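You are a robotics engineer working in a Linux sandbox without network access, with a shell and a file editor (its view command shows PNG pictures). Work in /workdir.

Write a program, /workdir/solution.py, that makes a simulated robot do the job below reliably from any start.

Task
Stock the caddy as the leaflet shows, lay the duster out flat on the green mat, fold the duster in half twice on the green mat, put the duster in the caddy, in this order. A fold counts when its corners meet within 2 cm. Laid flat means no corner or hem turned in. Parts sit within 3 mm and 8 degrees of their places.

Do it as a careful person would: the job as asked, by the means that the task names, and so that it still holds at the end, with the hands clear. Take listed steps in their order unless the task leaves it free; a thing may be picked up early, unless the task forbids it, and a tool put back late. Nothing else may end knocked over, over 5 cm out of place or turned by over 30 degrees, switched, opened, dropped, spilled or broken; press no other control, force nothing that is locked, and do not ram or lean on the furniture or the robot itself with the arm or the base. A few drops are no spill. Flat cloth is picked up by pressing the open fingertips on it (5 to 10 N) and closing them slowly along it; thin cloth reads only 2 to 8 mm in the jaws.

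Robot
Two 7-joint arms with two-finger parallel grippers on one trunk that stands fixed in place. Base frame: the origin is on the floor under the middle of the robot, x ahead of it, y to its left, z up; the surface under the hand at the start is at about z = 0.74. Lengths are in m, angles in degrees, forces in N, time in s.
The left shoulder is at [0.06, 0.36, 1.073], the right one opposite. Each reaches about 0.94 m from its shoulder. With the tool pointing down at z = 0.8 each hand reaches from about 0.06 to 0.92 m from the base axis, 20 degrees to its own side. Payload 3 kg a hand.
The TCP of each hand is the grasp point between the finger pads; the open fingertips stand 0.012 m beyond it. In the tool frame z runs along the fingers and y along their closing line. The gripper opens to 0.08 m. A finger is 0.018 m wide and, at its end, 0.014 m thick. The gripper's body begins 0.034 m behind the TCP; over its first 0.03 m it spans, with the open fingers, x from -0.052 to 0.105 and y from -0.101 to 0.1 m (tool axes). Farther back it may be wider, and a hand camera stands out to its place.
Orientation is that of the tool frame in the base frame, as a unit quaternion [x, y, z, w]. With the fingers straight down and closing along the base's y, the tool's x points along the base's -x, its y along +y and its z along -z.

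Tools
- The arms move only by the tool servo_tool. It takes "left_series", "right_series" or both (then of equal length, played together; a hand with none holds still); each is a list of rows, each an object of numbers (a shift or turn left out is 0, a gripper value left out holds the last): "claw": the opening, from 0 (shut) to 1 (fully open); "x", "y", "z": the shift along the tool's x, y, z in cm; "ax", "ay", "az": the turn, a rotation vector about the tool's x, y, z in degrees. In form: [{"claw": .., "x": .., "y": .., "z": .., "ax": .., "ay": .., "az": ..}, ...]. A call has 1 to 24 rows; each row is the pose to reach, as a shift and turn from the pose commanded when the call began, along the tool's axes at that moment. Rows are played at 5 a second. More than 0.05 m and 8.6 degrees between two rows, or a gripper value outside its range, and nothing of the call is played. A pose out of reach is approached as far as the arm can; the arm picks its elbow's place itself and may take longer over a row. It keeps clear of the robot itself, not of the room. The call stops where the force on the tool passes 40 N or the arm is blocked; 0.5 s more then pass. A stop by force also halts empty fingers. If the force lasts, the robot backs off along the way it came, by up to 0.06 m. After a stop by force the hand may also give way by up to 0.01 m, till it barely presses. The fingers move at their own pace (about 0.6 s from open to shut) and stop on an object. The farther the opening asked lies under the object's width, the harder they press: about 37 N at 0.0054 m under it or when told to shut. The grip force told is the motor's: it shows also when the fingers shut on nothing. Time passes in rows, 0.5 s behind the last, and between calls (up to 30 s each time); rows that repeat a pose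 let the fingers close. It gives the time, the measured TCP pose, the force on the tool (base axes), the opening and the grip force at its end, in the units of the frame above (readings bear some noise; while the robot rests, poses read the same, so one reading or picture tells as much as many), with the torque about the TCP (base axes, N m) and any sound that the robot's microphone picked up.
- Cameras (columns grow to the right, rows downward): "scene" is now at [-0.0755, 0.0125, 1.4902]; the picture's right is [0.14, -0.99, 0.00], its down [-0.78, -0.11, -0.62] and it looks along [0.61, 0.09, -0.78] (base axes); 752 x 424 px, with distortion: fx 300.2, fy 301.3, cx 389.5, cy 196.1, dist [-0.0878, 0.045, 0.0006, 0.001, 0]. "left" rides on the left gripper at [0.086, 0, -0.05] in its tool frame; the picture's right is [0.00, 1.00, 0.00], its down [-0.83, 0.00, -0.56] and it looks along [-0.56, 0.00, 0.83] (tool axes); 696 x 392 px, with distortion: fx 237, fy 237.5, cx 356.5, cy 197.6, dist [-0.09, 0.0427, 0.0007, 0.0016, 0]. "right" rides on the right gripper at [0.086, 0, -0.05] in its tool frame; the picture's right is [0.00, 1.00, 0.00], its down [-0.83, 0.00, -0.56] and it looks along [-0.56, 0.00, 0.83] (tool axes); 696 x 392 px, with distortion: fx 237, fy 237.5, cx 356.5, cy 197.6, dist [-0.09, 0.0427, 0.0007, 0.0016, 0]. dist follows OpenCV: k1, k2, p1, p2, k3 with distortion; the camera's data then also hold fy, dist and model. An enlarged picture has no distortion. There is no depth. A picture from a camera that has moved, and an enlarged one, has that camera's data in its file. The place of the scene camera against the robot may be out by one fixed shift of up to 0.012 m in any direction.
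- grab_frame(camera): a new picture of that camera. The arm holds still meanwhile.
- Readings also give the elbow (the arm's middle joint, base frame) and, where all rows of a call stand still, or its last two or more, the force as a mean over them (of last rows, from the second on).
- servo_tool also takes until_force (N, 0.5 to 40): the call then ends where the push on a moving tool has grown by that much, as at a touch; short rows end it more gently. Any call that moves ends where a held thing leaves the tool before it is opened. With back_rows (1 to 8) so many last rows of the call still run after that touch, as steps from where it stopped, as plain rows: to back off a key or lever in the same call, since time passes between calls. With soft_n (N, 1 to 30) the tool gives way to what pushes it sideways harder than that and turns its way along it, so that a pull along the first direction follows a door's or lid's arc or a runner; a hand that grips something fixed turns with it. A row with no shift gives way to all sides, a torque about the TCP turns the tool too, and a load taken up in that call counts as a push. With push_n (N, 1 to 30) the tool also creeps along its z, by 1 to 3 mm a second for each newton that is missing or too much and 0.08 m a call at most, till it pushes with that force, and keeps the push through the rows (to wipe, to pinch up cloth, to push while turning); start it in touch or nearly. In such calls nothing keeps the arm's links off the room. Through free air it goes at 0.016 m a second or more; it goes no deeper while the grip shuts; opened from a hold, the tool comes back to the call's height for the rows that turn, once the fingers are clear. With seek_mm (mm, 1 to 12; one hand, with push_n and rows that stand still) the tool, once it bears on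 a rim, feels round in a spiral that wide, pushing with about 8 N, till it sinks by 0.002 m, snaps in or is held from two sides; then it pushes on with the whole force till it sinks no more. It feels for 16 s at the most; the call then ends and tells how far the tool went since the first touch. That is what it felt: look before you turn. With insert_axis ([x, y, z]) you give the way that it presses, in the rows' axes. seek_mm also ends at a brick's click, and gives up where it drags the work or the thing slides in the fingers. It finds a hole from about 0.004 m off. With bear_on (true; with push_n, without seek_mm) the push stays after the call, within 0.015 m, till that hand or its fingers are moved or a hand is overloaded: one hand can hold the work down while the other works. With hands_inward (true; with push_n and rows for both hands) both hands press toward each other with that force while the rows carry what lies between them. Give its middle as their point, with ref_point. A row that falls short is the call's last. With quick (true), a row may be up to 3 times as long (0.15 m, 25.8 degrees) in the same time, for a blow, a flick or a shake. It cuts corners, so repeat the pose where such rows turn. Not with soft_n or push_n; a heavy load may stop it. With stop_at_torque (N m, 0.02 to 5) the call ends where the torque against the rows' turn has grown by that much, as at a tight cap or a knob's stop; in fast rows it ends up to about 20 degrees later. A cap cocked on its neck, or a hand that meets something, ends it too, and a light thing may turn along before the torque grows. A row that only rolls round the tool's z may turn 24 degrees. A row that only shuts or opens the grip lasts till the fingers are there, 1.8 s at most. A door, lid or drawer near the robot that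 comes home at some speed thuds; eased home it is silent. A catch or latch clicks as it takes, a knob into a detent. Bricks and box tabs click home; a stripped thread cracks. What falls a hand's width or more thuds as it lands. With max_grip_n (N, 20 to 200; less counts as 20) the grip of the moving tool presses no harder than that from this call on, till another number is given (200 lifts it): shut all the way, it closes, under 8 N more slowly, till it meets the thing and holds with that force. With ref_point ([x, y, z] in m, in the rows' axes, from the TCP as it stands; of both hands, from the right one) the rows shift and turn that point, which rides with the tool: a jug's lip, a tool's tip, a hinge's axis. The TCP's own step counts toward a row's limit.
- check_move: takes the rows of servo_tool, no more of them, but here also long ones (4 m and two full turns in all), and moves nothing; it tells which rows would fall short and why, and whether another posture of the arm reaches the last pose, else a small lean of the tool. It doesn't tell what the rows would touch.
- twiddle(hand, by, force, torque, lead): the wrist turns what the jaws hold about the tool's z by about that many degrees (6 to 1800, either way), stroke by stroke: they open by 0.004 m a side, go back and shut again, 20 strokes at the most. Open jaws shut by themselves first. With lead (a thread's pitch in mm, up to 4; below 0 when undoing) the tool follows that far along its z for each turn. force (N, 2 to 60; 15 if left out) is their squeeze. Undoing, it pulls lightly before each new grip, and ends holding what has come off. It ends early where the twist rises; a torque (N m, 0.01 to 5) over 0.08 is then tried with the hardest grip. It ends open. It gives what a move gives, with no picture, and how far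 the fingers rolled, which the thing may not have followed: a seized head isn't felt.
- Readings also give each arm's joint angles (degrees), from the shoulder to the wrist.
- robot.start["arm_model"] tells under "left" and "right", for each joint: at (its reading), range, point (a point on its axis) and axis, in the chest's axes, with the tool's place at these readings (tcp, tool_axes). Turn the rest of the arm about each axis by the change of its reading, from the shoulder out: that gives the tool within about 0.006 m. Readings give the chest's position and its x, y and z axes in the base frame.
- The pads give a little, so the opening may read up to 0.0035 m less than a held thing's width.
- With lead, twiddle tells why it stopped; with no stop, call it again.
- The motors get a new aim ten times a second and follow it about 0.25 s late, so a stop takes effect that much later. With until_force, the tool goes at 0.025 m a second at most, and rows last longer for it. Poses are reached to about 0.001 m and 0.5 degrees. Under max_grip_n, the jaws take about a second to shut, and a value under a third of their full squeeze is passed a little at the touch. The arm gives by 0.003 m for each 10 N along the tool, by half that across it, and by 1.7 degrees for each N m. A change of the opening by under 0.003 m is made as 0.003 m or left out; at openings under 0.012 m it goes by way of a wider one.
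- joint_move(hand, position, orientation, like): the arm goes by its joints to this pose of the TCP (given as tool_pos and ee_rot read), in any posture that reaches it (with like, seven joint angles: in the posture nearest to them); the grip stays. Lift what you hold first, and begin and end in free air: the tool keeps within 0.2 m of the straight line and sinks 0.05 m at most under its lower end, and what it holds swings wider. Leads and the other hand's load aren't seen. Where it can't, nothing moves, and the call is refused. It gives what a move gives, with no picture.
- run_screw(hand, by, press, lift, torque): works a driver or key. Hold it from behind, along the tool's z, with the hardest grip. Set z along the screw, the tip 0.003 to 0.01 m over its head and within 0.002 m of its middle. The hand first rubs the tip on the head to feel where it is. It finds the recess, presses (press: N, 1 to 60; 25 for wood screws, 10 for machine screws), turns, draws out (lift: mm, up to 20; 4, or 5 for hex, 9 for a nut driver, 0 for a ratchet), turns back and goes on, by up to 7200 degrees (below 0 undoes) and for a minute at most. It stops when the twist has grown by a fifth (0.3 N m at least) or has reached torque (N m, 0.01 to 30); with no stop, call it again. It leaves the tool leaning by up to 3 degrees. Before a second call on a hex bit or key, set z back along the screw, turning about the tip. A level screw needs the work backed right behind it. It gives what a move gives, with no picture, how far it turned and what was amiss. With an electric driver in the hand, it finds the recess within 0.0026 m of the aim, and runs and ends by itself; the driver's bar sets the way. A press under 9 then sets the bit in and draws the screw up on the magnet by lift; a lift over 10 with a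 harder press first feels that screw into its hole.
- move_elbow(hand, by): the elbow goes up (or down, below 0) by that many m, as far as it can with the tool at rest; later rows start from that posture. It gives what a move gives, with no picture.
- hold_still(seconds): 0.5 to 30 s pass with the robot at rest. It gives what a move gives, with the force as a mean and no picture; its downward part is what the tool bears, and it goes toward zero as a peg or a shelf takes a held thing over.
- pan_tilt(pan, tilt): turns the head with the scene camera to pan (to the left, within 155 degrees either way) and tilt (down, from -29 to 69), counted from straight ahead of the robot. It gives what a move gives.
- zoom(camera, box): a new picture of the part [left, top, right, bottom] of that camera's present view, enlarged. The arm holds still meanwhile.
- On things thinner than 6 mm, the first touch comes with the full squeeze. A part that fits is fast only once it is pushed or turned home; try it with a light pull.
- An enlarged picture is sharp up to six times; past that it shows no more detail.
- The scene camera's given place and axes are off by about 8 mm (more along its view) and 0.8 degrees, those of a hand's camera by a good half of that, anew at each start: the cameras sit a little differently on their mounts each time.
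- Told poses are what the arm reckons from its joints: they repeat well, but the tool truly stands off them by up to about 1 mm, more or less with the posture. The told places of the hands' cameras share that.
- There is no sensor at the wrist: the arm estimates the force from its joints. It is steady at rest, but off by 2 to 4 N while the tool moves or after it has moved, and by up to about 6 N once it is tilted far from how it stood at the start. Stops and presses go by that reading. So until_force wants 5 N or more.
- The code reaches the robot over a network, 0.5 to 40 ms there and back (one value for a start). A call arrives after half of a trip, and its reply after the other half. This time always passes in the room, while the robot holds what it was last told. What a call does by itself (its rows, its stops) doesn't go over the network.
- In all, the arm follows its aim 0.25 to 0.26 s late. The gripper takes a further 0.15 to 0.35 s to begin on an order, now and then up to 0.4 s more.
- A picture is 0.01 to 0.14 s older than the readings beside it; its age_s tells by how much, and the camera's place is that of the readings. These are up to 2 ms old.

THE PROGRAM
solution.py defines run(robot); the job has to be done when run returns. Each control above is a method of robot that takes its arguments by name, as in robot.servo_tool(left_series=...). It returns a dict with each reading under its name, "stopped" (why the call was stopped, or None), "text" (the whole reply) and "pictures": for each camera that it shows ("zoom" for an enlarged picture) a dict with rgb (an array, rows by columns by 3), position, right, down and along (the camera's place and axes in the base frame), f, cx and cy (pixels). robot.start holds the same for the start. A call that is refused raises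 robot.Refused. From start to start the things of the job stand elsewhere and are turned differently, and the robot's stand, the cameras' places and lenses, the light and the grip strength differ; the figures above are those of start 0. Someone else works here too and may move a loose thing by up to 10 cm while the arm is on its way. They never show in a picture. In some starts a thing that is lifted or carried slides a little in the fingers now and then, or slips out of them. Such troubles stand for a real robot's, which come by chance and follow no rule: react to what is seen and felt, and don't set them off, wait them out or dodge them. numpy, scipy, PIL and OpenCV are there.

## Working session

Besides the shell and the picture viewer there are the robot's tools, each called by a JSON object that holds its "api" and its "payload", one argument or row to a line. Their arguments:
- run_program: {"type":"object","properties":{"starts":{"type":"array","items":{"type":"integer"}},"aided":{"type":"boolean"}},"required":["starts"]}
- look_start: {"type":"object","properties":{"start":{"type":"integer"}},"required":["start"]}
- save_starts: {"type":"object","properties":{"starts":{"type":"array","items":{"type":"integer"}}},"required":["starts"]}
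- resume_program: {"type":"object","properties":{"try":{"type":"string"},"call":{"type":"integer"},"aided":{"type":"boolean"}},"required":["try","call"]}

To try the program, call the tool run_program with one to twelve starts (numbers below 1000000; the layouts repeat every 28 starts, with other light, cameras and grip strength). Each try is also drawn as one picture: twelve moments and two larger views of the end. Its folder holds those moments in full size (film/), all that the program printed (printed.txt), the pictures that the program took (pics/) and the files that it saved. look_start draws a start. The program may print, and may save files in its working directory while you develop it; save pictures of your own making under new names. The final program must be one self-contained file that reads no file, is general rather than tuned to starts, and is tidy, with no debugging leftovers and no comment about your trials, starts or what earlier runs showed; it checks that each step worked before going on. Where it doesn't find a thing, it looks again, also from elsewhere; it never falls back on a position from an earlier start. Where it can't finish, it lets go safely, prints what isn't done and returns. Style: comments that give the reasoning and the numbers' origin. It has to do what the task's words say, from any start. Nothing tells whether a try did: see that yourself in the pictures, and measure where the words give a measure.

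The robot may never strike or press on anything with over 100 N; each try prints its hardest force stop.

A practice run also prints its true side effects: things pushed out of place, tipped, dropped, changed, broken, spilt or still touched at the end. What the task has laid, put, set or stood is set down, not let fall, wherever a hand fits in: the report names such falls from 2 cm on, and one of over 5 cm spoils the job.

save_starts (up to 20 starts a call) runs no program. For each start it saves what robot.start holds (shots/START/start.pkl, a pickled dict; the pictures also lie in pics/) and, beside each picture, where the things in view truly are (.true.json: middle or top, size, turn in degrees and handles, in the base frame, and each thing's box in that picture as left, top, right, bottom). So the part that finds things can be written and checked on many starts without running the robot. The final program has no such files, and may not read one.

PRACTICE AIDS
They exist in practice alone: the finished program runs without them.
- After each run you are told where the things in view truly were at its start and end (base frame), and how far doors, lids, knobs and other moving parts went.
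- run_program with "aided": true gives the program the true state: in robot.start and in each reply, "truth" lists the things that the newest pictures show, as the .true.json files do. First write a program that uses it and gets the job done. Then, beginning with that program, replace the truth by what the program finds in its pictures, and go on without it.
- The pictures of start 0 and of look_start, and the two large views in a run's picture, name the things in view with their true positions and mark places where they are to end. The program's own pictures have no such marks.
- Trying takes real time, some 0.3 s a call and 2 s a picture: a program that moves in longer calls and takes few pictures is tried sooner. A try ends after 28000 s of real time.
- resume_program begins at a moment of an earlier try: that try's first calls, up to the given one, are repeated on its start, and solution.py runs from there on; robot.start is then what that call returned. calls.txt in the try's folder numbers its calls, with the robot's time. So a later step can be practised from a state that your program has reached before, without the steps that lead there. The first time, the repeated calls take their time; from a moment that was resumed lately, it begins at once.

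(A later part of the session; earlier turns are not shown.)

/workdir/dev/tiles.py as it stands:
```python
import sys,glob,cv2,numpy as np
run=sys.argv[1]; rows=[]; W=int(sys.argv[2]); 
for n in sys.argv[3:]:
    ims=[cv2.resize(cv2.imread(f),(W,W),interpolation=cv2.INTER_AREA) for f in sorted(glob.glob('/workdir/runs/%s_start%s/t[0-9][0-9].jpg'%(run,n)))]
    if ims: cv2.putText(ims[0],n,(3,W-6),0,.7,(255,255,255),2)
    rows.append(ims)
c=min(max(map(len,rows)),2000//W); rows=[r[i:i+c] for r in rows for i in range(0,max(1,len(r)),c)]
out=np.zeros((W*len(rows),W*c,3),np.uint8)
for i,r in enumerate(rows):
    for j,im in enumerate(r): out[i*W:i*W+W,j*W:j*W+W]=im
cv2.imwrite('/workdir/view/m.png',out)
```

{"api": "run_program", "payload": {
  "starts": [1,3,5,6,7,9,10,11,12,13,15,16],
  "aided": true
}}

```text
start 1: the program ran to its end; ended at 892 s after 339 calls; force stops 0; side effects: none; picture: runs/035_start1/film.png
truly, at the start (base frame, m): graphite tube middle [0.34, 0.468, 0.767], turned 81.0 degrees; brass slide middle [0.287, 0.4, 0.77], turned -102.0 degrees; fret oil bottle middle [0.529, 0.477, 0.777], turned -50.0 degrees; string wax stick middle [0.43, 0.481, 0.774], turned 30.0 degrees; guitar polish bottle middle [0.617, 0.39, 0.785], turned 44.0 degrees; soundhole humidifier middle [0.582, 0.494, 0.777], turned -107.0 degrees; duster middle [0.75, -0.026, 0.756], its own corners [[0.706, 0.028, 0.741], [0.672, -0.032, 0.746], [0.851, -0.085, 0.741], [0.789, 0.06, 0.743]], 31% lying open; green mat top [0.437, 0.017, 0.742], turned 90.0 degrees; caddy top [0.422, 0.323, 0.746], turned 90.0 degrees; caddy middle [0.447, 0.323, 0.755], turned -90.0 degrees; pickup cover middle [0.417, 0.668, 0.751], turned -90.0 degrees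; pole piece middle [0.547, 0.644, 0.76], turned -90.0 degrees; pole piece middle [0.547, 0.677, 0.76], turned -90.0 degrees; pole piece middle [0.597, 0.644, 0.76], turned -90.0 degrees; burnt valve middle [0.585, -0.322, 0.829], turned -90.0 degrees; pole piece middle [0.547, 0.71, 0.76], turned -90.0 degrees
truly, at the end (base frame, m): graphite tube middle [0.34, 0.468, 0.767], turned 81.0 degrees; brass slide middle [0.287, 0.4, 0.77], turned -102.0 degrees; fret oil bottle middle [0.529, 0.477, 0.777], turned -50.0 degrees; string wax stick middle [0.43, 0.481, 0.774], turned 30.0 degrees; guitar polish bottle middle [0.617, 0.39, 0.785], turned 44.0 degrees; soundhole humidifier middle [0.582, 0.494, 0.777], turned -107.0 degrees; duster middle [0.431, 0.023, 0.744], its own corners [[0.525, -0.129, 0.75], [0.301, -0.074, 0.757], [0.345, 0.169, 0.756], [0.571, 0.11, 0.742]], 94% lying open; green mat top [0.437, 0.017, 0.742], turned 90.0 degrees; caddy top [0.422, 0.323, 0.746], turned 90.0 degrees; small pickup ring middle [0.487, -0.85, 0.757], turned 0.0 degrees; parts board middle [0.567, -0.85, 0.749], turned -90.0 degrees; caddy middle [0.447, 0.323, 0.755], turned -90.0 degrees; scrap tray middle [0.487, -0.635, 0.756], turned -90.0 degrees

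start 3: the program ran to its end; ended at 835 s after 322 calls; force stops 1, the hardest at 40 N; side effects: none; picture: runs/035_start3/film.png
truly, at the start (base frame, m): graphite tube middle [0.574, 0.564, 0.767], turned 92.0 degrees; brass slide middle [0.293, 0.61, 0.77], turned -137.0 degrees; fret oil bottle middle [0.657, 0.544, 0.777], turned 169.0 degrees; string wax stick middle [0.637, 0.613, 0.774], turned -113.0 degrees; guitar polish bottle middle [0.628, 0.478, 0.785], turned -66.0 degrees; soundhole humidifier middle [0.492, 0.576, 0.777], turned 9.0 degrees; duster middle [0.708, 0.075, 0.754], its own corners [[0.655, 0.1, 0.741], [0.63, 0.028, 0.741], [0.818, 0.053, 0.741], [0.767, 0.169, 0.743]], 32% lying open; green mat top [0.437, 0.117, 0.742], turned 90.0 degrees; caddy top [0.422, 0.423, 0.746], turned 90.0 degrees; burnt valve middle [0.585, -0.222, 0.829], turned -90.0 degrees; thumb nut middle [0.585, -0.26, 0.886], turned -90.0 degrees; retainer bar middle [0.585, -0.26, 0.874], turned -90.0 degrees; caddy middle [0.447, 0.423, 0.755], turned -90.0 degrees; amplifier chassis middle [0.62, -0.26, 0.815], turned -90.0 degrees; burnt valve middle [0.585, -0.298, 0.829], turned -90.0 degrees; pickup cover middle [0.417, 0.768, 0.751], turned -90.0 degrees
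truly, at the end (base frame, m): graphite tube middle [0.574, 0.564, 0.767], turned 92.0 degrees; brass slide middle [0.293, 0.61, 0.77], turned -137.0 degrees; fret oil bottle middle [0.657, 0.544, 0.777], turned 169.0 degrees; string wax stick middle [0.637, 0.613, 0.774], turned -113.0 degrees; guitar polish bottle middle [0.628, 0.478, 0.785], turned -66.0 degrees; soundhole humidifier middle [0.492, 0.576, 0.777], turned 9.0 degrees; duster middle [0.442, 0.126, 0.744], its own corners [[0.338, 0.26, 0.743], [0.577, 0.223, 0.746], [0.548, -0.019, 0.744], [0.297, 0.021, 0.748]], 96% lying open; green mat top [0.437, 0.117, 0.742], turned 90.0 degrees; caddy top [0.422, 0.423, 0.746], turned 90.0 degrees; small pickup ring middle [0.487, -0.75, 0.757], turned 0.0 degrees; parts board middle [0.567, -0.75, 0.749], turned -90.0 degrees; caddy middle [0.447, 0.423, 0.755], turned -90.0 degrees

start 5: the program ran to its end; ended at 861 s after 333 calls; force stops 1, the hardest at 40 N; side effects: none; picture: runs/035_start5/film.png
truly, at the start (base frame, m): graphite tube middle [0.637, 0.48, 0.767], turned -71.0 degrees; brass slide middle [0.49, 0.474, 0.77], turned -140.0 degrees; fret oil bottle middle [0.626, 0.355, 0.777], turned 111.0 degrees; string wax stick middle [0.275, 0.37, 0.774], turned 50.0 degrees; guitar polish bottle middle [0.411, 0.468, 0.785], turned -171.0 degrees; soundhole humidifier middle [0.637, 0.427, 0.777], turned -179.0 degrees; duster middle [0.684, -0.017, 0.754], its own corners [[0.626, 0.032, 0.741], [0.588, -0.039, 0.751], [0.789, -0.014, 0.741], [0.694, 0.076, 0.743]], 34% lying open; green mat top [0.437, 0.017, 0.742], turned 90.0 degrees; caddy top [0.422, 0.323, 0.746], turned 90.0 degrees; pickup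 cover middle [0.417, 0.668, 0.751], turned -90.0 degrees; black coil middle [0.389, 0.968, 0.746], turned -90.0 degrees; pole piece middle [0.547, 0.743, 0.76], turned -90.0 degrees; pole piece middle [0.547, 0.71, 0.76], turned -90.0 degrees; pole piece middle [0.547, 0.677, 0.76], turned -90.0 degrees; leaflet middle [0.793, 0.302, 0.873], turned -90.0 degrees; pole piece middle [0.547, 0.644, 0.76], turned -90.0 degrees
truly, at the end (base frame, m): brass slide middle [0.49, 0.474, 0.77], turned -140.0 degrees; fret oil bottle middle [0.626, 0.355, 0.777], turned 111.0 degrees; string wax stick middle [0.275, 0.37, 0.774], turned 50.0 degrees; guitar polish bottle middle [0.411, 0.468, 0.785], turned -171.0 degrees; duster middle [0.436, 0.026, 0.744], its own corners [[0.584, 0.127, 0.749], [0.529, -0.115, 0.743], [0.304, -0.078, 0.753], [0.352, 0.17, 0.754]], 95% lying open; green mat top [0.437, 0.017, 0.742], turned 90.0 degrees; caddy top [0.422, 0.323, 0.746], turned 90.0 degrees; small pickup ring middle [0.487, -0.85, 0.757], turned 0.0 degrees; parts board middle [0.567, -0.85, 0.749], turned -90.0 degrees; scrap tray middle [0.487, -0.635, 0.756], turned -90.0 degrees

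start 6: the program ran to its end; ended at 910 s after 340 calls; force stops 0; side effects: none; picture: runs/035_start6/film.png
truly, at the start (base frame, m): graphite tube middle [0.62, 0.376, 0.767], turned -152.0 degrees; brass slide middle [0.356, 0.464, 0.77], turned -155.0 degrees; fret oil bottle middle [0.656, 0.5, 0.777], turned -155.0 degrees; string wax stick middle [0.614, 0.291, 0.774], turned 169.0 degrees; guitar polish bottle middle [0.421, 0.477, 0.785], turned 12.0 degrees; soundhole humidifier middle [0.654, 0.447, 0.777], turned 18.0 degrees; duster middle [0.758, -0.008, 0.756], its own corners [[0.698, 0.046, 0.741], [0.677, -0.02, 0.748], [0.875, -0.083, 0.741], [0.773, 0.089, 0.744]], 32% lying open; green mat top [0.437, 0.017, 0.742], turned 90.0 degrees; caddy top [0.422, 0.323, 0.746], turned 90.0 degrees; caddy middle [0.447, 0.323, 0.755], turned -90.0 degrees; pickup cover middle [0.417, 0.668, 0.751], turned -90.0 degrees; pole piece middle [0.547, 0.644, 0.76], turned -90.0 degrees; pole piece middle [0.547, 0.677, 0.76], turned -90.0 degrees; pole piece middle [0.597, 0.644, 0.76], turned -90.0 degrees; burnt valve middle [0.585, -0.322, 0.829], turned -90.0 degrees; pole piece middle [0.597, 0.677, 0.76], turned -90.0 degrees
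truly, at the end (base frame, m): graphite tube middle [0.62, 0.376, 0.767], turned -152.0 degrees; brass slide middle [0.356, 0.464, 0.77], turned -155.0 degrees; fret oil bottle middle [0.656, 0.5, 0.777], turned -155.0 degrees; string wax stick middle [0.614, 0.291, 0.774], turned 169.0 degrees; guitar polish bottle middle [0.421, 0.477, 0.785], turned 12.0 degrees; soundhole humidifier middle [0.654, 0.447, 0.777], turned 18.0 degrees; duster middle [0.446, -0.016, 0.744], its own corners [[0.334, 0.118, 0.755], [0.322, -0.13, 0.754], [0.56, -0.14, 0.758], [0.569, 0.092, 0.754]], 93% lying open; green mat top [0.437, 0.017, 0.742], turned 90.0 degrees; caddy top [0.422, 0.323, 0.746], turned 90.0 degrees; small pickup ring middle [0.487, -0.85, 0.757], turned 0.0 degrees; parts board middle [0.567, -0.85, 0.749], turned -90.0 degrees; scrap tray middle [0.487, -0.635, 0.756], turned -90.0 degrees

start 7: the program ran to its end; ended at 842 s after 323 calls; force stops 0; side effects: none; picture: runs/035_start7/film.png
truly, at the start (base frame, m): graphite tube middle [0.416, 0.451, 0.767], turned 87.0 degrees; brass slide middle [0.343, 0.46, 0.77], turned 114.0 degrees; fret oil bottle middle [0.488, 0.495, 0.777], turned -86.0 degrees; string wax stick middle [0.54, 0.474, 0.774], turned 119.0 degrees; guitar polish bottle middle [0.399, 0.494, 0.785], turned -89.0 degrees; soundhole humidifier middle [0.616, 0.476, 0.777], turned -87.0 degrees; duster middle [0.778, -0.019, 0.756], its own corners [[0.716, 0.052, 0.743], [0.693, -0.016, 0.745], [0.875, -0.045, 0.741], [0.8, 0.076, 0.742]], 33% lying open; green mat top [0.487, 0.017, 0.742], turned 90.0 degrees; caddy top [0.472, 0.323, 0.746], turned 90.0 degrees; pickup cover middle [0.467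, 0.668, 0.751], turned -90.0 degrees; pole piece middle [0.597, 0.644, 0.76], turned -90.0 degrees; pole piece middle [0.597, 0.677, 0.76], turned -90.0 degrees; caddy middle [0.497, 0.323, 0.755], turned -90.0 degrees; pole piece middle [0.647, 0.644, 0.76], turned -90.0 degrees; pole piece middle [0.597, 0.71, 0.76], turned -90.0 degrees; pole piece middle [0.647, 0.677, 0.76], turned -90.0 degrees
truly, at the end (base frame, m): graphite tube middle [0.416, 0.451, 0.767], turned 87.0 degrees; brass slide middle [0.343, 0.46, 0.77], turned 114.0 degrees; fret oil bottle middle [0.488, 0.495, 0.777], turned -86.0 degrees; string wax stick middle [0.54, 0.474, 0.774], turned 119.0 degrees; guitar polish bottle middle [0.399, 0.494, 0.785], turned -89.0 degrees; soundhole humidifier middle [0.616, 0.476, 0.777], turned -87.0 degrees; duster middle [0.481, 0.025, 0.744], its own corners [[0.398, 0.173, 0.754], [0.626, 0.125, 0.743], [0.577, -0.128, 0.743], [0.348, -0.076, 0.755]], 95% lying open; green mat top [0.487, 0.017, 0.742], turned 90.0 degrees; caddy top [0.472, 0.323, 0.746], turned 90.0 degrees; small pickup ring middle [0.537, -0.85, 0.757], turned 0.0 degrees; parts board middle [0.617, -0.85, 0.749], turned -90.0 degrees; caddy middle [0.497, 0.323, 0.755], turned -90.0 degrees; scrap tray middle [0.537, -0.635, 0.756], turned -90.0 degrees

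start 9: the program ran to its end; ended at 899 s after 336 calls; force stops 1, the hardest at 40 N; side effects: none; picture: runs/035_start9/film.png
truly, at the start (base frame, m): graphite tube middle [0.325, 0.472, 0.767], turned -47.0 degrees; brass slide middle [0.285, 0.327, 0.77], turned 140.0 degrees; fret oil bottle middle [0.392, 0.514, 0.777], turned -164.0 degrees; string wax stick middle [0.55, 0.465, 0.774], turned -121.0 degrees; guitar polish bottle middle [0.605, 0.498, 0.785], turned -97.0 degrees; soundhole humidifier middle [0.627, 0.339, 0.777], turned -127.0 degrees; duster middle [0.694, 0.008, 0.755], its own corners [[0.612, 0.078, 0.755], [0.611, 0.015, 0.746], [0.778, -0.025, 0.741], [0.695, 0.099, 0.749]], 33% lying open; green mat top [0.437, 0.017, 0.742], turned 90.0 degrees; caddy top [0.422, 0.323, 0.746], turned 90.0 degrees; caddy middle [0.447, 0.323, 0.755], turned -90.0 degrees; pole piece middle [0.547, 0.644, 0.76], turned -90.0 degrees; pole piece middle [0.597, 0.644, 0.76], turned -90.0 degrees; pickup cover middle [0.417, 0.668, 0.751], turned -90.0 degrees; pole piece middle [0.547, 0.677, 0.76], turned -90.0 degrees; pole piece middle [0.597, 0.677, 0.76], turned -90.0 degrees; pole piece middle [0.547, 0.71, 0.76], turned -90.0 degrees
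truly, at the end (base frame, m): graphite tube middle [0.325, 0.472, 0.767], turned -47.0 degrees; brass slide middle [0.285, 0.327, 0.77], turned 140.0 degrees; fret oil bottle middle [0.392, 0.514, 0.777], turned -164.0 degrees; string wax stick middle [0.55, 0.465, 0.774], turned -121.0 degrees; guitar polish bottle middle [0.605, 0.498, 0.785], turned -97.0 degrees; soundhole humidifier middle [0.627, 0.339, 0.777], turned -127.0 degrees; duster middle [0.428, 0.03, 0.744], its own corners [[0.57, 0.135, 0.743], [0.532, -0.114, 0.743], [0.285, -0.07, 0.743], [0.334, 0.159, 0.752]], 96% lying open; green mat top [0.437, 0.017, 0.742], turned 90.0 degrees; caddy top [0.422, 0.323, 0.746], turned 90.0 degrees; small pickup ring middle [0.487, -0.85, 0.757], turned 0.0 degrees; parts board middle [0.567, -0.85, 0.749], turned -90.0 degrees; caddy middle [0.447, 0.323, 0.755], turned -90.0 degrees; scrap tray middle [0.487, -0.635, 0.756], turned -90.0 degrees

start 10: the program ran to its end; ended at 850 s after 322 calls; force stops 1, the hardest at 40 N; side effects: none; picture: runs/035_start10/film.png
truly, at the start (base frame, m): graphite tube middle [0.618, 0.466, 0.767], turned -114.0 degrees; brass slide middle [0.364, 0.457, 0.77], turned 11.0 degrees; fret oil bottle middle [0.456, 0.462, 0.777], turned -93.0 degrees; string wax stick middle [0.633, 0.352, 0.774], turned 14.0 degrees; guitar polish bottle middle [0.302, 0.507, 0.785], turned -168.0 degrees; soundhole humidifier middle [0.649, 0.515, 0.777], turned 153.0 degrees; duster middle [0.734, -0.03, 0.753], its own corners [[0.704, 0.029, 0.741], [0.636, -0.013, 0.742], [0.817, -0.058, 0.744], [0.785, 0.049, 0.742]], 34% lying open; green mat top [0.437, 0.017, 0.742], turned 90.0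 degrees; caddy top [0.422, 0.323, 0.746], turned 90.0 degrees; caddy middle [0.447, 0.323, 0.755], turned -90.0 degrees; burnt valve middle [0.585, -0.322, 0.829], turned -90.0 degrees; thumb nut middle [0.585, -0.36, 0.886], turned -90.0 degrees; retainer bar middle [0.585, -0.36, 0.874], turned -90.0 degrees; burnt valve middle [0.585, -0.398, 0.829], turned -90.0 degrees; pole piece middle [0.547, 0.644, 0.76], turned -90.0 degrees; amplifier chassis middle [0.62, -0.36, 0.815], turned -90.0 degrees
truly, at the end (base frame, m): graphite tube middle [0.618, 0.466, 0.767], turned -114.0 degrees; brass slide middle [0.364, 0.457, 0.77], turned 11.0 degrees; fret oil bottle middle [0.456, 0.462, 0.777], turned -93.0 degrees; string wax stick middle [0.633, 0.352, 0.774], turned 14.0 degrees; guitar polish bottle middle [0.302, 0.507, 0.785], turned -168.0 degrees; soundhole humidifier middle [0.649, 0.515, 0.777], turned 153.0 degrees; duster middle [0.445, 0.017, 0.744], its own corners [[0.349, 0.172, 0.748], [0.302, -0.069, 0.758], [0.536, -0.132, 0.756], [0.595, 0.108, 0.751]], 97% lying open; green mat top [0.437, 0.017, 0.742], turned 90.0 degrees; caddy top [0.422, 0.323, 0.746], turned 90.0 degrees; small pickup ring middle [0.487, -0.85, 0.757], turned 0.0 degrees; parts board middle [0.567, -0.85, 0.749], turned -90.0 degrees; scrap tray middle [0.487, -0.635, 0.756], turned -90.0 degrees

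start 11: the program ran to its end; ended at 979 s after 354 calls; force stops 4, the hardest at 48 N; side effects: none; picture: runs/035_start11/film.png
truly, at the start (base frame, m): graphite tube middle [0.457, 0.592, 0.767], turned 80.0 degrees; brass slide middle [0.348, 0.562, 0.77], turned -138.0 degrees; fret oil bottle middle [0.286, 0.496, 0.777], turned 31.0 degrees; string wax stick middle [0.522, 0.576, 0.774], turned 78.0 degrees; guitar polish bottle middle [0.612, 0.502, 0.785], turned 2.0 degrees; soundhole humidifier middle [0.592, 0.591, 0.777], turned 84.0 degrees; duster middle [0.734, 0.07, 0.756], its own corners [[0.685, 0.096, 0.741], [0.635, 0.05, 0.753], [0.829, 0.048, 0.743], [0.755, 0.165, 0.742]], 34% lying open; green mat top [0.437, 0.117, 0.742], turned 90.0 degrees; caddy top [0.422, 0.423, 0.746], turned 90.0 degrees; caddy middle [0.447, 0.423, 0.755], turned -90.0 degrees; burnt valve middle [0.585, -0.222, 0.829], turned -90.0 degrees; thumb nut middle [0.585, -0.26, 0.886], turned -90.0 degrees; retainer bar middle [0.585, -0.26, 0.874], turned -90.0 degrees; pickup cover middle [0.417, 0.768, 0.751], turned -90.0 degrees; pole piece middle [0.547, 0.744, 0.76], turned -90.0 degrees; burnt valve middle [0.585, -0.298, 0.829], turned -90.0 degrees
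truly, at the end (base frame, m): graphite tube middle [0.457, 0.592, 0.767], turned 80.0 degrees; brass slide middle [0.348, 0.562, 0.77], turned -138.0 degrees; fret oil bottle middle [0.286, 0.496, 0.777], turned 31.0 degrees; string wax stick middle [0.522, 0.576, 0.774], turned 78.0 degrees; guitar polish bottle middle [0.612, 0.502, 0.785], turned 2.0 degrees; soundhole humidifier middle [0.592, 0.591, 0.777], turned 84.0 degrees; duster middle [0.433, 0.113, 0.744], its own corners [[0.278, 0.032, 0.757], [0.346, 0.26, 0.745], [0.584, 0.201, 0.752], [0.506, -0.026, 0.756]], 94% lying open; green mat top [0.437, 0.117, 0.742], turned 90.0 degrees; caddy top [0.422, 0.423, 0.746], turned 90.0 degrees; small pickup ring middle [0.487, -0.75, 0.757], turned 0.0 degrees; parts board middle [0.567, -0.75, 0.749], turned -90.0 degrees; caddy middle [0.447, 0.423, 0.755], turned -90.0 degrees

start 12: the program ran to its end; ended at 942 s after 349 calls; force stops 1, the hardest at 40 N; side effects: none; picture: runs/035_start12/film.png
truly, at the start (base frame, m): graphite tube middle [0.382, 0.463, 0.767], turned -84.0 degrees; brass slide middle [0.292, 0.418, 0.77], turned -107.0 degrees; fret oil bottle middle [0.605, 0.471, 0.777], turned -103.0 degrees; string wax stick middle [0.301, 0.496, 0.774], turned -53.0 degrees; guitar polish bottle middle [0.624, 0.351, 0.785], turned 0.0 degrees; soundhole humidifier middle [0.518, 0.475, 0.777], turned -34.0 degrees; duster middle [0.724, -0.028, 0.756], its own corners [[0.668, 0.055, 0.741], [0.635, -0.015, 0.758], [0.813, -0.08, 0.741], [0.763, 0.043, 0.741]], 28% lying open; green mat top [0.437, 0.017, 0.742], turned 90.0 degrees; caddy top [0.422, 0.323, 0.746], turned 90.0 degrees; burnt valve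 middle [0.585, -0.322, 0.829], turned -90.0 degrees; thumb nut middle [0.585, -0.36, 0.886], turned -90.0 degrees; retainer bar middle [0.585, -0.36, 0.874], turned -90.0 degrees; caddy middle [0.447, 0.323, 0.755], turned -90.0 degrees; pole piece middle [0.547, 0.644, 0.76], turned -90.0 degrees; pole piece middle [0.597, 0.644, 0.76], turned -90.0 degrees; pickup cover middle [0.417, 0.668, 0.751], turned -90.0 degrees
truly, at the end (base frame, m): graphite tube middle [0.382, 0.463, 0.767], turned -84.0 degrees; brass slide middle [0.292, 0.418, 0.77], turned -107.0 degrees; fret oil bottle middle [0.605, 0.471, 0.777], turned -103.0 degrees; string wax stick middle [0.301, 0.496, 0.774], turned -53.0 degrees; guitar polish bottle middle [0.624, 0.351, 0.785], turned 0.0 degrees; soundhole humidifier middle [0.518, 0.475, 0.777], turned -34.0 degrees; duster middle [0.387, -0.009, 0.747], its own corners [[0.489, -0.138, 0.743], [0.295, -0.05, 0.749], [0.337, 0.162, 0.761], [0.299, -0.048, 0.752]], 48% lying open; green mat top [0.437, 0.017, 0.742], turned 90.0 degrees; caddy top [0.422, 0.323, 0.746], turned 90.0 degrees; bar magnet middle [0.524, 0.936, 0.758], turned -90.0 degrees; maple spacer middle [0.579, 0.818, 0.758], turned -90.0 degrees; base plate middle [0.589, 0.936, 0.762], turned -90.0 degrees; pickup parts board middle [0.567, 0.818, 0.747], turned -90.0 degrees; pickup cover middle [0.417, 0.668, 0.751], turned -90.0 degrees; thumb nut middle [0.585, -0.36, 0.886], turned -90.0 degrees; maple spacer middle [0.613, 0.818, 0.758], turned -90.0 degrees

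start 13: the program ran to its end; ended at 938 s after 341 calls; force stops 6, the hardest at 46 N; side effects: none; picture: runs/035_start13/film.png
truly, at the start (base frame, m): graphite tube middle [0.62, 0.398, 0.767], turned -151.0 degrees; brass slide middle [0.282, 0.498, 0.77], turned -144.0 degrees; fret oil bottle middle [0.491, 0.566, 0.777], turned 38.0 degrees; string wax stick middle [0.618, 0.486, 0.774], turned 5.0 degrees; guitar polish bottle middle [0.328, 0.604, 0.785], turned -71.0 degrees; soundhole humidifier middle [0.392, 0.582, 0.777], turned -158.0 degrees; duster middle [0.726, 0.054, 0.756], its own corners [[0.634, 0.076, 0.741], [0.658, 0.003, 0.742], [0.827, 0.077, 0.741], [0.729, 0.144, 0.749]], 28% lying open; green mat top [0.437, 0.117, 0.742], turned 90.0 degrees; caddy top [0.422, 0.423, 0.746], turned 90.0 degrees; caddy middle [0.447, 0.423, 0.755], turned -90.0 degrees; burnt valve middle [0.585, -0.222, 0.829], turned -90.0 degrees; thumb nut middle [0.585, -0.26, 0.886], turned -90.0 degrees; retainer bar middle [0.585, -0.26, 0.874], turned -90.0 degrees; pickup cover middle [0.417, 0.768, 0.751], turned -90.0 degrees; burnt valve middle [0.585, -0.298, 0.829], turned -90.0 degrees; amplifier chassis middle [0.62, -0.26, 0.815], turned -90.0 degrees
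truly, at the end (base frame, m): graphite tube middle [0.62, 0.398, 0.767], turned -151.0 degrees; brass slide middle [0.282, 0.498, 0.77], turned -144.0 degrees; fret oil bottle middle [0.491, 0.566, 0.777], turned 38.0 degrees; string wax stick middle [0.618, 0.486, 0.774], turned 5.0 degrees; guitar polish bottle middle [0.328, 0.604, 0.785], turned -71.0 degrees; soundhole humidifier middle [0.392, 0.582, 0.777], turned -158.0 degrees; duster middle [0.417, 0.134, 0.751], its own corners [[0.335, 0.263, 0.745], [0.5, 0.157, 0.751], [0.343, -0.006, 0.747], [0.512, 0.126, 0.759]], 38% lying open; green mat top [0.437, 0.117, 0.742], turned 90.0 degrees; caddy top [0.422, 0.423, 0.746], turned 90.0 degrees; pickup cover middle [0.417, 0.768, 0.751], turned -90.0 degrees; pole piece middle [0.547, 0.843, 0.76], turned -90.0 degrees; black coil middle [0.389, 1.068, 0.746], turned -90.0 degrees; pole piece middle [0.547, 0.81, 0.76], turned -90.0 degrees; cream coil middle [0.445, 1.068, 0.746], turned -90.0 degrees; bar magnet middle [0.524, 1.036, 0.758], turned -90.0 degrees; maple spacer middle [0.579, 0.918, 0.758], turned -90.0 degrees

start 15: the program ran to its end; ended at 802 s after 309 calls; force stops 0; side effects: none; picture: runs/035_start15/film.png
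truly, at the start (base frame, m): graphite tube middle [0.338, 0.555, 0.767], turned -62.0 degrees; brass slide middle [0.554, 0.639, 0.77], turned 101.0 degrees; fret oil bottle middle [0.416, 0.612, 0.777], turned -14.0 degrees; string wax stick middle [0.702, 0.552, 0.774], turned 74.0 degrees; guitar polish bottle middle [0.604, 0.636, 0.785], turned 71.0 degrees; soundhole humidifier middle [0.68, 0.453, 0.777], turned 178.0 degrees; duster middle [0.795, 0.123, 0.756], its own corners [[0.753, 0.192, 0.741], [0.712, 0.139, 0.75], [0.892, 0.085, 0.741], [0.846, 0.201, 0.744]], 30% lying open; green mat top [0.487, 0.167, 0.742], turned 90.0 degrees; caddy top [0.472, 0.473, 0.746], turned 90.0 degrees; caddy middle [0.497, 0.473, 0.755], turned -90.0 degrees; pickup cover middle [0.467, 0.818, 0.751], turned -90.0 degrees; pole piece middle [0.597, 0.794, 0.76], turned -90.0 degrees; thumb nut middle [0.635, -0.21, 0.886], turned -90.0 degrees; burnt valve middle [0.635, -0.172, 0.829], turned -90.0 degrees; retainer bar middle [0.635, -0.21, 0.874], turned -90.0 degrees; pole piece middle [0.597, 0.827, 0.76], turned -90.0 degrees
truly, at the end (base frame, m): graphite tube middle [0.338, 0.555, 0.767], turned -62.0 degrees; brass slide middle [0.554, 0.639, 0.77], turned 101.0 degrees; fret oil bottle middle [0.416, 0.612, 0.777], turned -14.0 degrees; string wax stick middle [0.702, 0.552, 0.774], turned 74.0 degrees; guitar polish bottle middle [0.604, 0.636, 0.785], turned 71.0 degrees; soundhole humidifier middle [0.68, 0.453, 0.777], turned 178.0 degrees; duster middle [0.484, 0.166, 0.744], its own corners [[0.394, 0.31, 0.755], [0.371, 0.072, 0.754], [0.577, 0.014, 0.743], [0.627, 0.255, 0.756]], 92% lying open; green mat top [0.487, 0.167, 0.742],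 turned 90.0 degrees; caddy top [0.472, 0.473, 0.746], turned 90.0 degrees; small pickup ring middle [0.537, -0.7, 0.757], turned 0.0 degrees; caddy middle [0.497, 0.473, 0.755], turned -90.0 degrees; parts board middle [0.617, -0.7, 0.749], turned -90.0 degrees

start 16: the program ran to its end; ended at 986 s after 367 calls; force stops 2, the hardest at 44 N; side effects: none; picture: runs/035_start16/film.png
truly, at the start (base frame, m): graphite tube middle [0.346, 0.481, 0.767], turned 111.0 degrees; brass slide middle [0.659, 0.49, 0.77], turned -13.0 degrees; fret oil bottle middle [0.282, 0.37, 0.777], turned -8.0 degrees; string wax stick middle [0.622, 0.355, 0.774], turned -87.0 degrees; guitar polish bottle middle [0.496, 0.467, 0.785], turned 104.0 degrees; soundhole humidifier middle [0.663, 0.384, 0.777], turned 89.0 degrees; duster middle [0.686, -0.015, 0.756], its own corners [[0.617, 0.051, 0.742], [0.591, -0.024, 0.748], [0.78, -0.017, 0.741], [0.713, 0.072, 0.746]], 30% lying open; green mat top [0.437, 0.017, 0.742], turned 90.0 degrees; caddy top [0.422, 0.323, 0.746], turned 90.0 degrees; burnt valve middle [0.585, -0.322, 0.829], turned -90.0 degrees; thumb nut middle [0.585, -0.36, 0.886], turned -90.0 degrees; retainer bar middle [0.585, -0.36, 0.874], turned -90.0 degrees; caddy middle [0.447, 0.323, 0.755], turned -90.0 degrees; pole piece middle [0.547, 0.644, 0.76], turned -90.0 degrees; pickup cover middle [0.417, 0.668, 0.751], turned -90.0 degrees; pole piece middle [0.547, 0.677, 0.76], turned -90.0 degrees
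truly, at the end (base frame, m): graphite tube middle [0.346, 0.481, 0.767], turned 111.0 degrees; fret oil bottle middle [0.282, 0.37, 0.777], turned -8.0 degrees; string wax stick middle [0.622, 0.355, 0.774], turned -87.0 degrees; guitar polish bottle middle [0.496, 0.467, 0.785], turned 104.0 degrees; duster middle [0.438, 0.017, 0.744], its own corners [[0.528, -0.137, 0.754], [0.292, -0.066, 0.762], [0.345, 0.173, 0.744], [0.567, 0.097, 0.756]], 98% lying open; green mat top [0.437, 0.017, 0.742], turned 90.0 degrees; caddy top [0.422, 0.323, 0.746], turned 90.0 degrees; small pickup ring middle [0.487, -0.85, 0.757], turned 0.0 degrees; parts board middle [0.567, -0.85, 0.749], turned -90.0 degrees; scrap tray middle [0.487, -0.635, 0.756], turned -90.0 degrees
```

```bash
cd /workdir; python3 dev/tiles.py 035 140 1 3 5 6 7 9 10 11 12 13 15 16; cat > dev/r1.py <<'EOF'
import json,glob,sys,numpy as np,collections
R=[dict(json.loads(l),f=f) for f in glob.glob('/workdir/runs/%s_start*/res.jsonl'%sys.argv[1]) for l in open(f)]
print(len(R),'miss',sum('miss' in r for r in R),[(r['hold'],r['inset']) for r in R if 'miss' in r]); R=[r for r in R if 'miss' not in r]
for key in sys.argv[2:]:
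  for v in sorted({r[key] for r in R}):
    rows=[]
    for r in R:
        if r[key]!=v: continue
        K=np.array(r['K']); u=np.array([np.cos(np.radians(r['direction'])),np.sin(np.radians(r['direction']))]); H=np.array(r['held'])
        for j,i in enumerate(r['idx']):
            side=(H[j]-H[1-j]); side/=np.linalg.norm(side); d=K[i,:2]-H[j]
            far=[k for k in range(4) if k not in r['idx']]; f=min(far,key=lambda k:np.linalg.norm(K[k]-K[i]))
            rows.append([1000*(d@u-r['hold']),1000*(d@side-r['inset']),1000*K[i,2],1000*np.linalg.norm((K[f]-K[i])[:2]),1000*K[f,2],100*r['lies'],1000*r['w'][j]])
    rows=np.array(rows); print(key,v,'n',len(rows),'| fwd,side,z,len,zfar,open,w  med',np.median(rows,0).round(0),'q20',np.percentile(rows,20,0).round(0),'q80',np.percentile(rows,80,0).round(0))
EOF
python3 dev/r1.py 035 z hold inset
```

```text
80 miss 8 [(0.02, 0.016), (0.02, 0.016), (0.02, 0.016), (0.026, 0.016), (0.02, 0.024), (0.02, 0.016), (0.02, 0.024), (0.026, 0.024)]
z 0.0175 n 36 | fwd,side,z,len,zfar,open,w  med [ -5.  -3.  13. 243.   4.  96.   2.] q20 [-12.  -9.   6. 237.   3.  93.   2.] q80 [  6.   1.  15. 248.  10.  97.   2.]
z 0.024 n 32 | fwd,side,z,len,zfar,open,w  med [ -8.  -3.  14. 239.   3.  96.   2.] q20 [-18.  -9.   6. 228.   3.  92.   2.] q80 [ -2.  -0.  16. 251.   6.  98.   2.]
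z 0.031 n 40 | fwd,side,z,len,zfar,open,w  med [ -8.  -2.  13. 241.   6.  96.   2.] q20 [-14.  -9.   3. 233.   3.  95.   2.] q80 [ -1.   2.  16. 251.  12.  98.   2.]
z 0.04 n 36 | fwd,side,z,len,zfar,open,w  med [ -6.  -1.  15. 238.   8.  96.   2.] q20 [-12.  -9.  10. 235.   3.  95.   2.] q80 [  1.   2.  18. 248.  14.  97.   2.]
hold 0.02 n 58 | fwd,side,z,len,zfar,open,w  med [ -6.  -5.  13. 243.   7.  96.   2.] q20 [-12. -12.   3. 233.   3.  92.   2.] q80 [  2.   2.  16. 251.  15.  97.   2.]
hold 0.026 n 86 | fwd,side,z,len,zfar,open,w  med [ -9.  -2.  14. 239.   3.  96.   2.] q20 [-15.  -8.   6. 234.   3.  94.   2.] q80 [  0.   1.  16. 249.   9.  98.   2.]
inset 0.016 n 60 | fwd,side,z,len,zfar,open,w  med [ -6.  -3.  14. 240.   3.  96.   2.] q20 [-14. -11.   6. 233.   3.  94.   2.] q80 [  1.   2.  16. 250.   9.  97.   2.]
inset 0.024 n 84 | fwd,side,z,len,zfar,open,w  med [ -8.  -3.  14. 241.   6.  96.   2.] q20 [-14.  -9.   5. 233.   3.  94.   2.] q80 [  1.   1.  17. 250.  14.  97.   2.]
```

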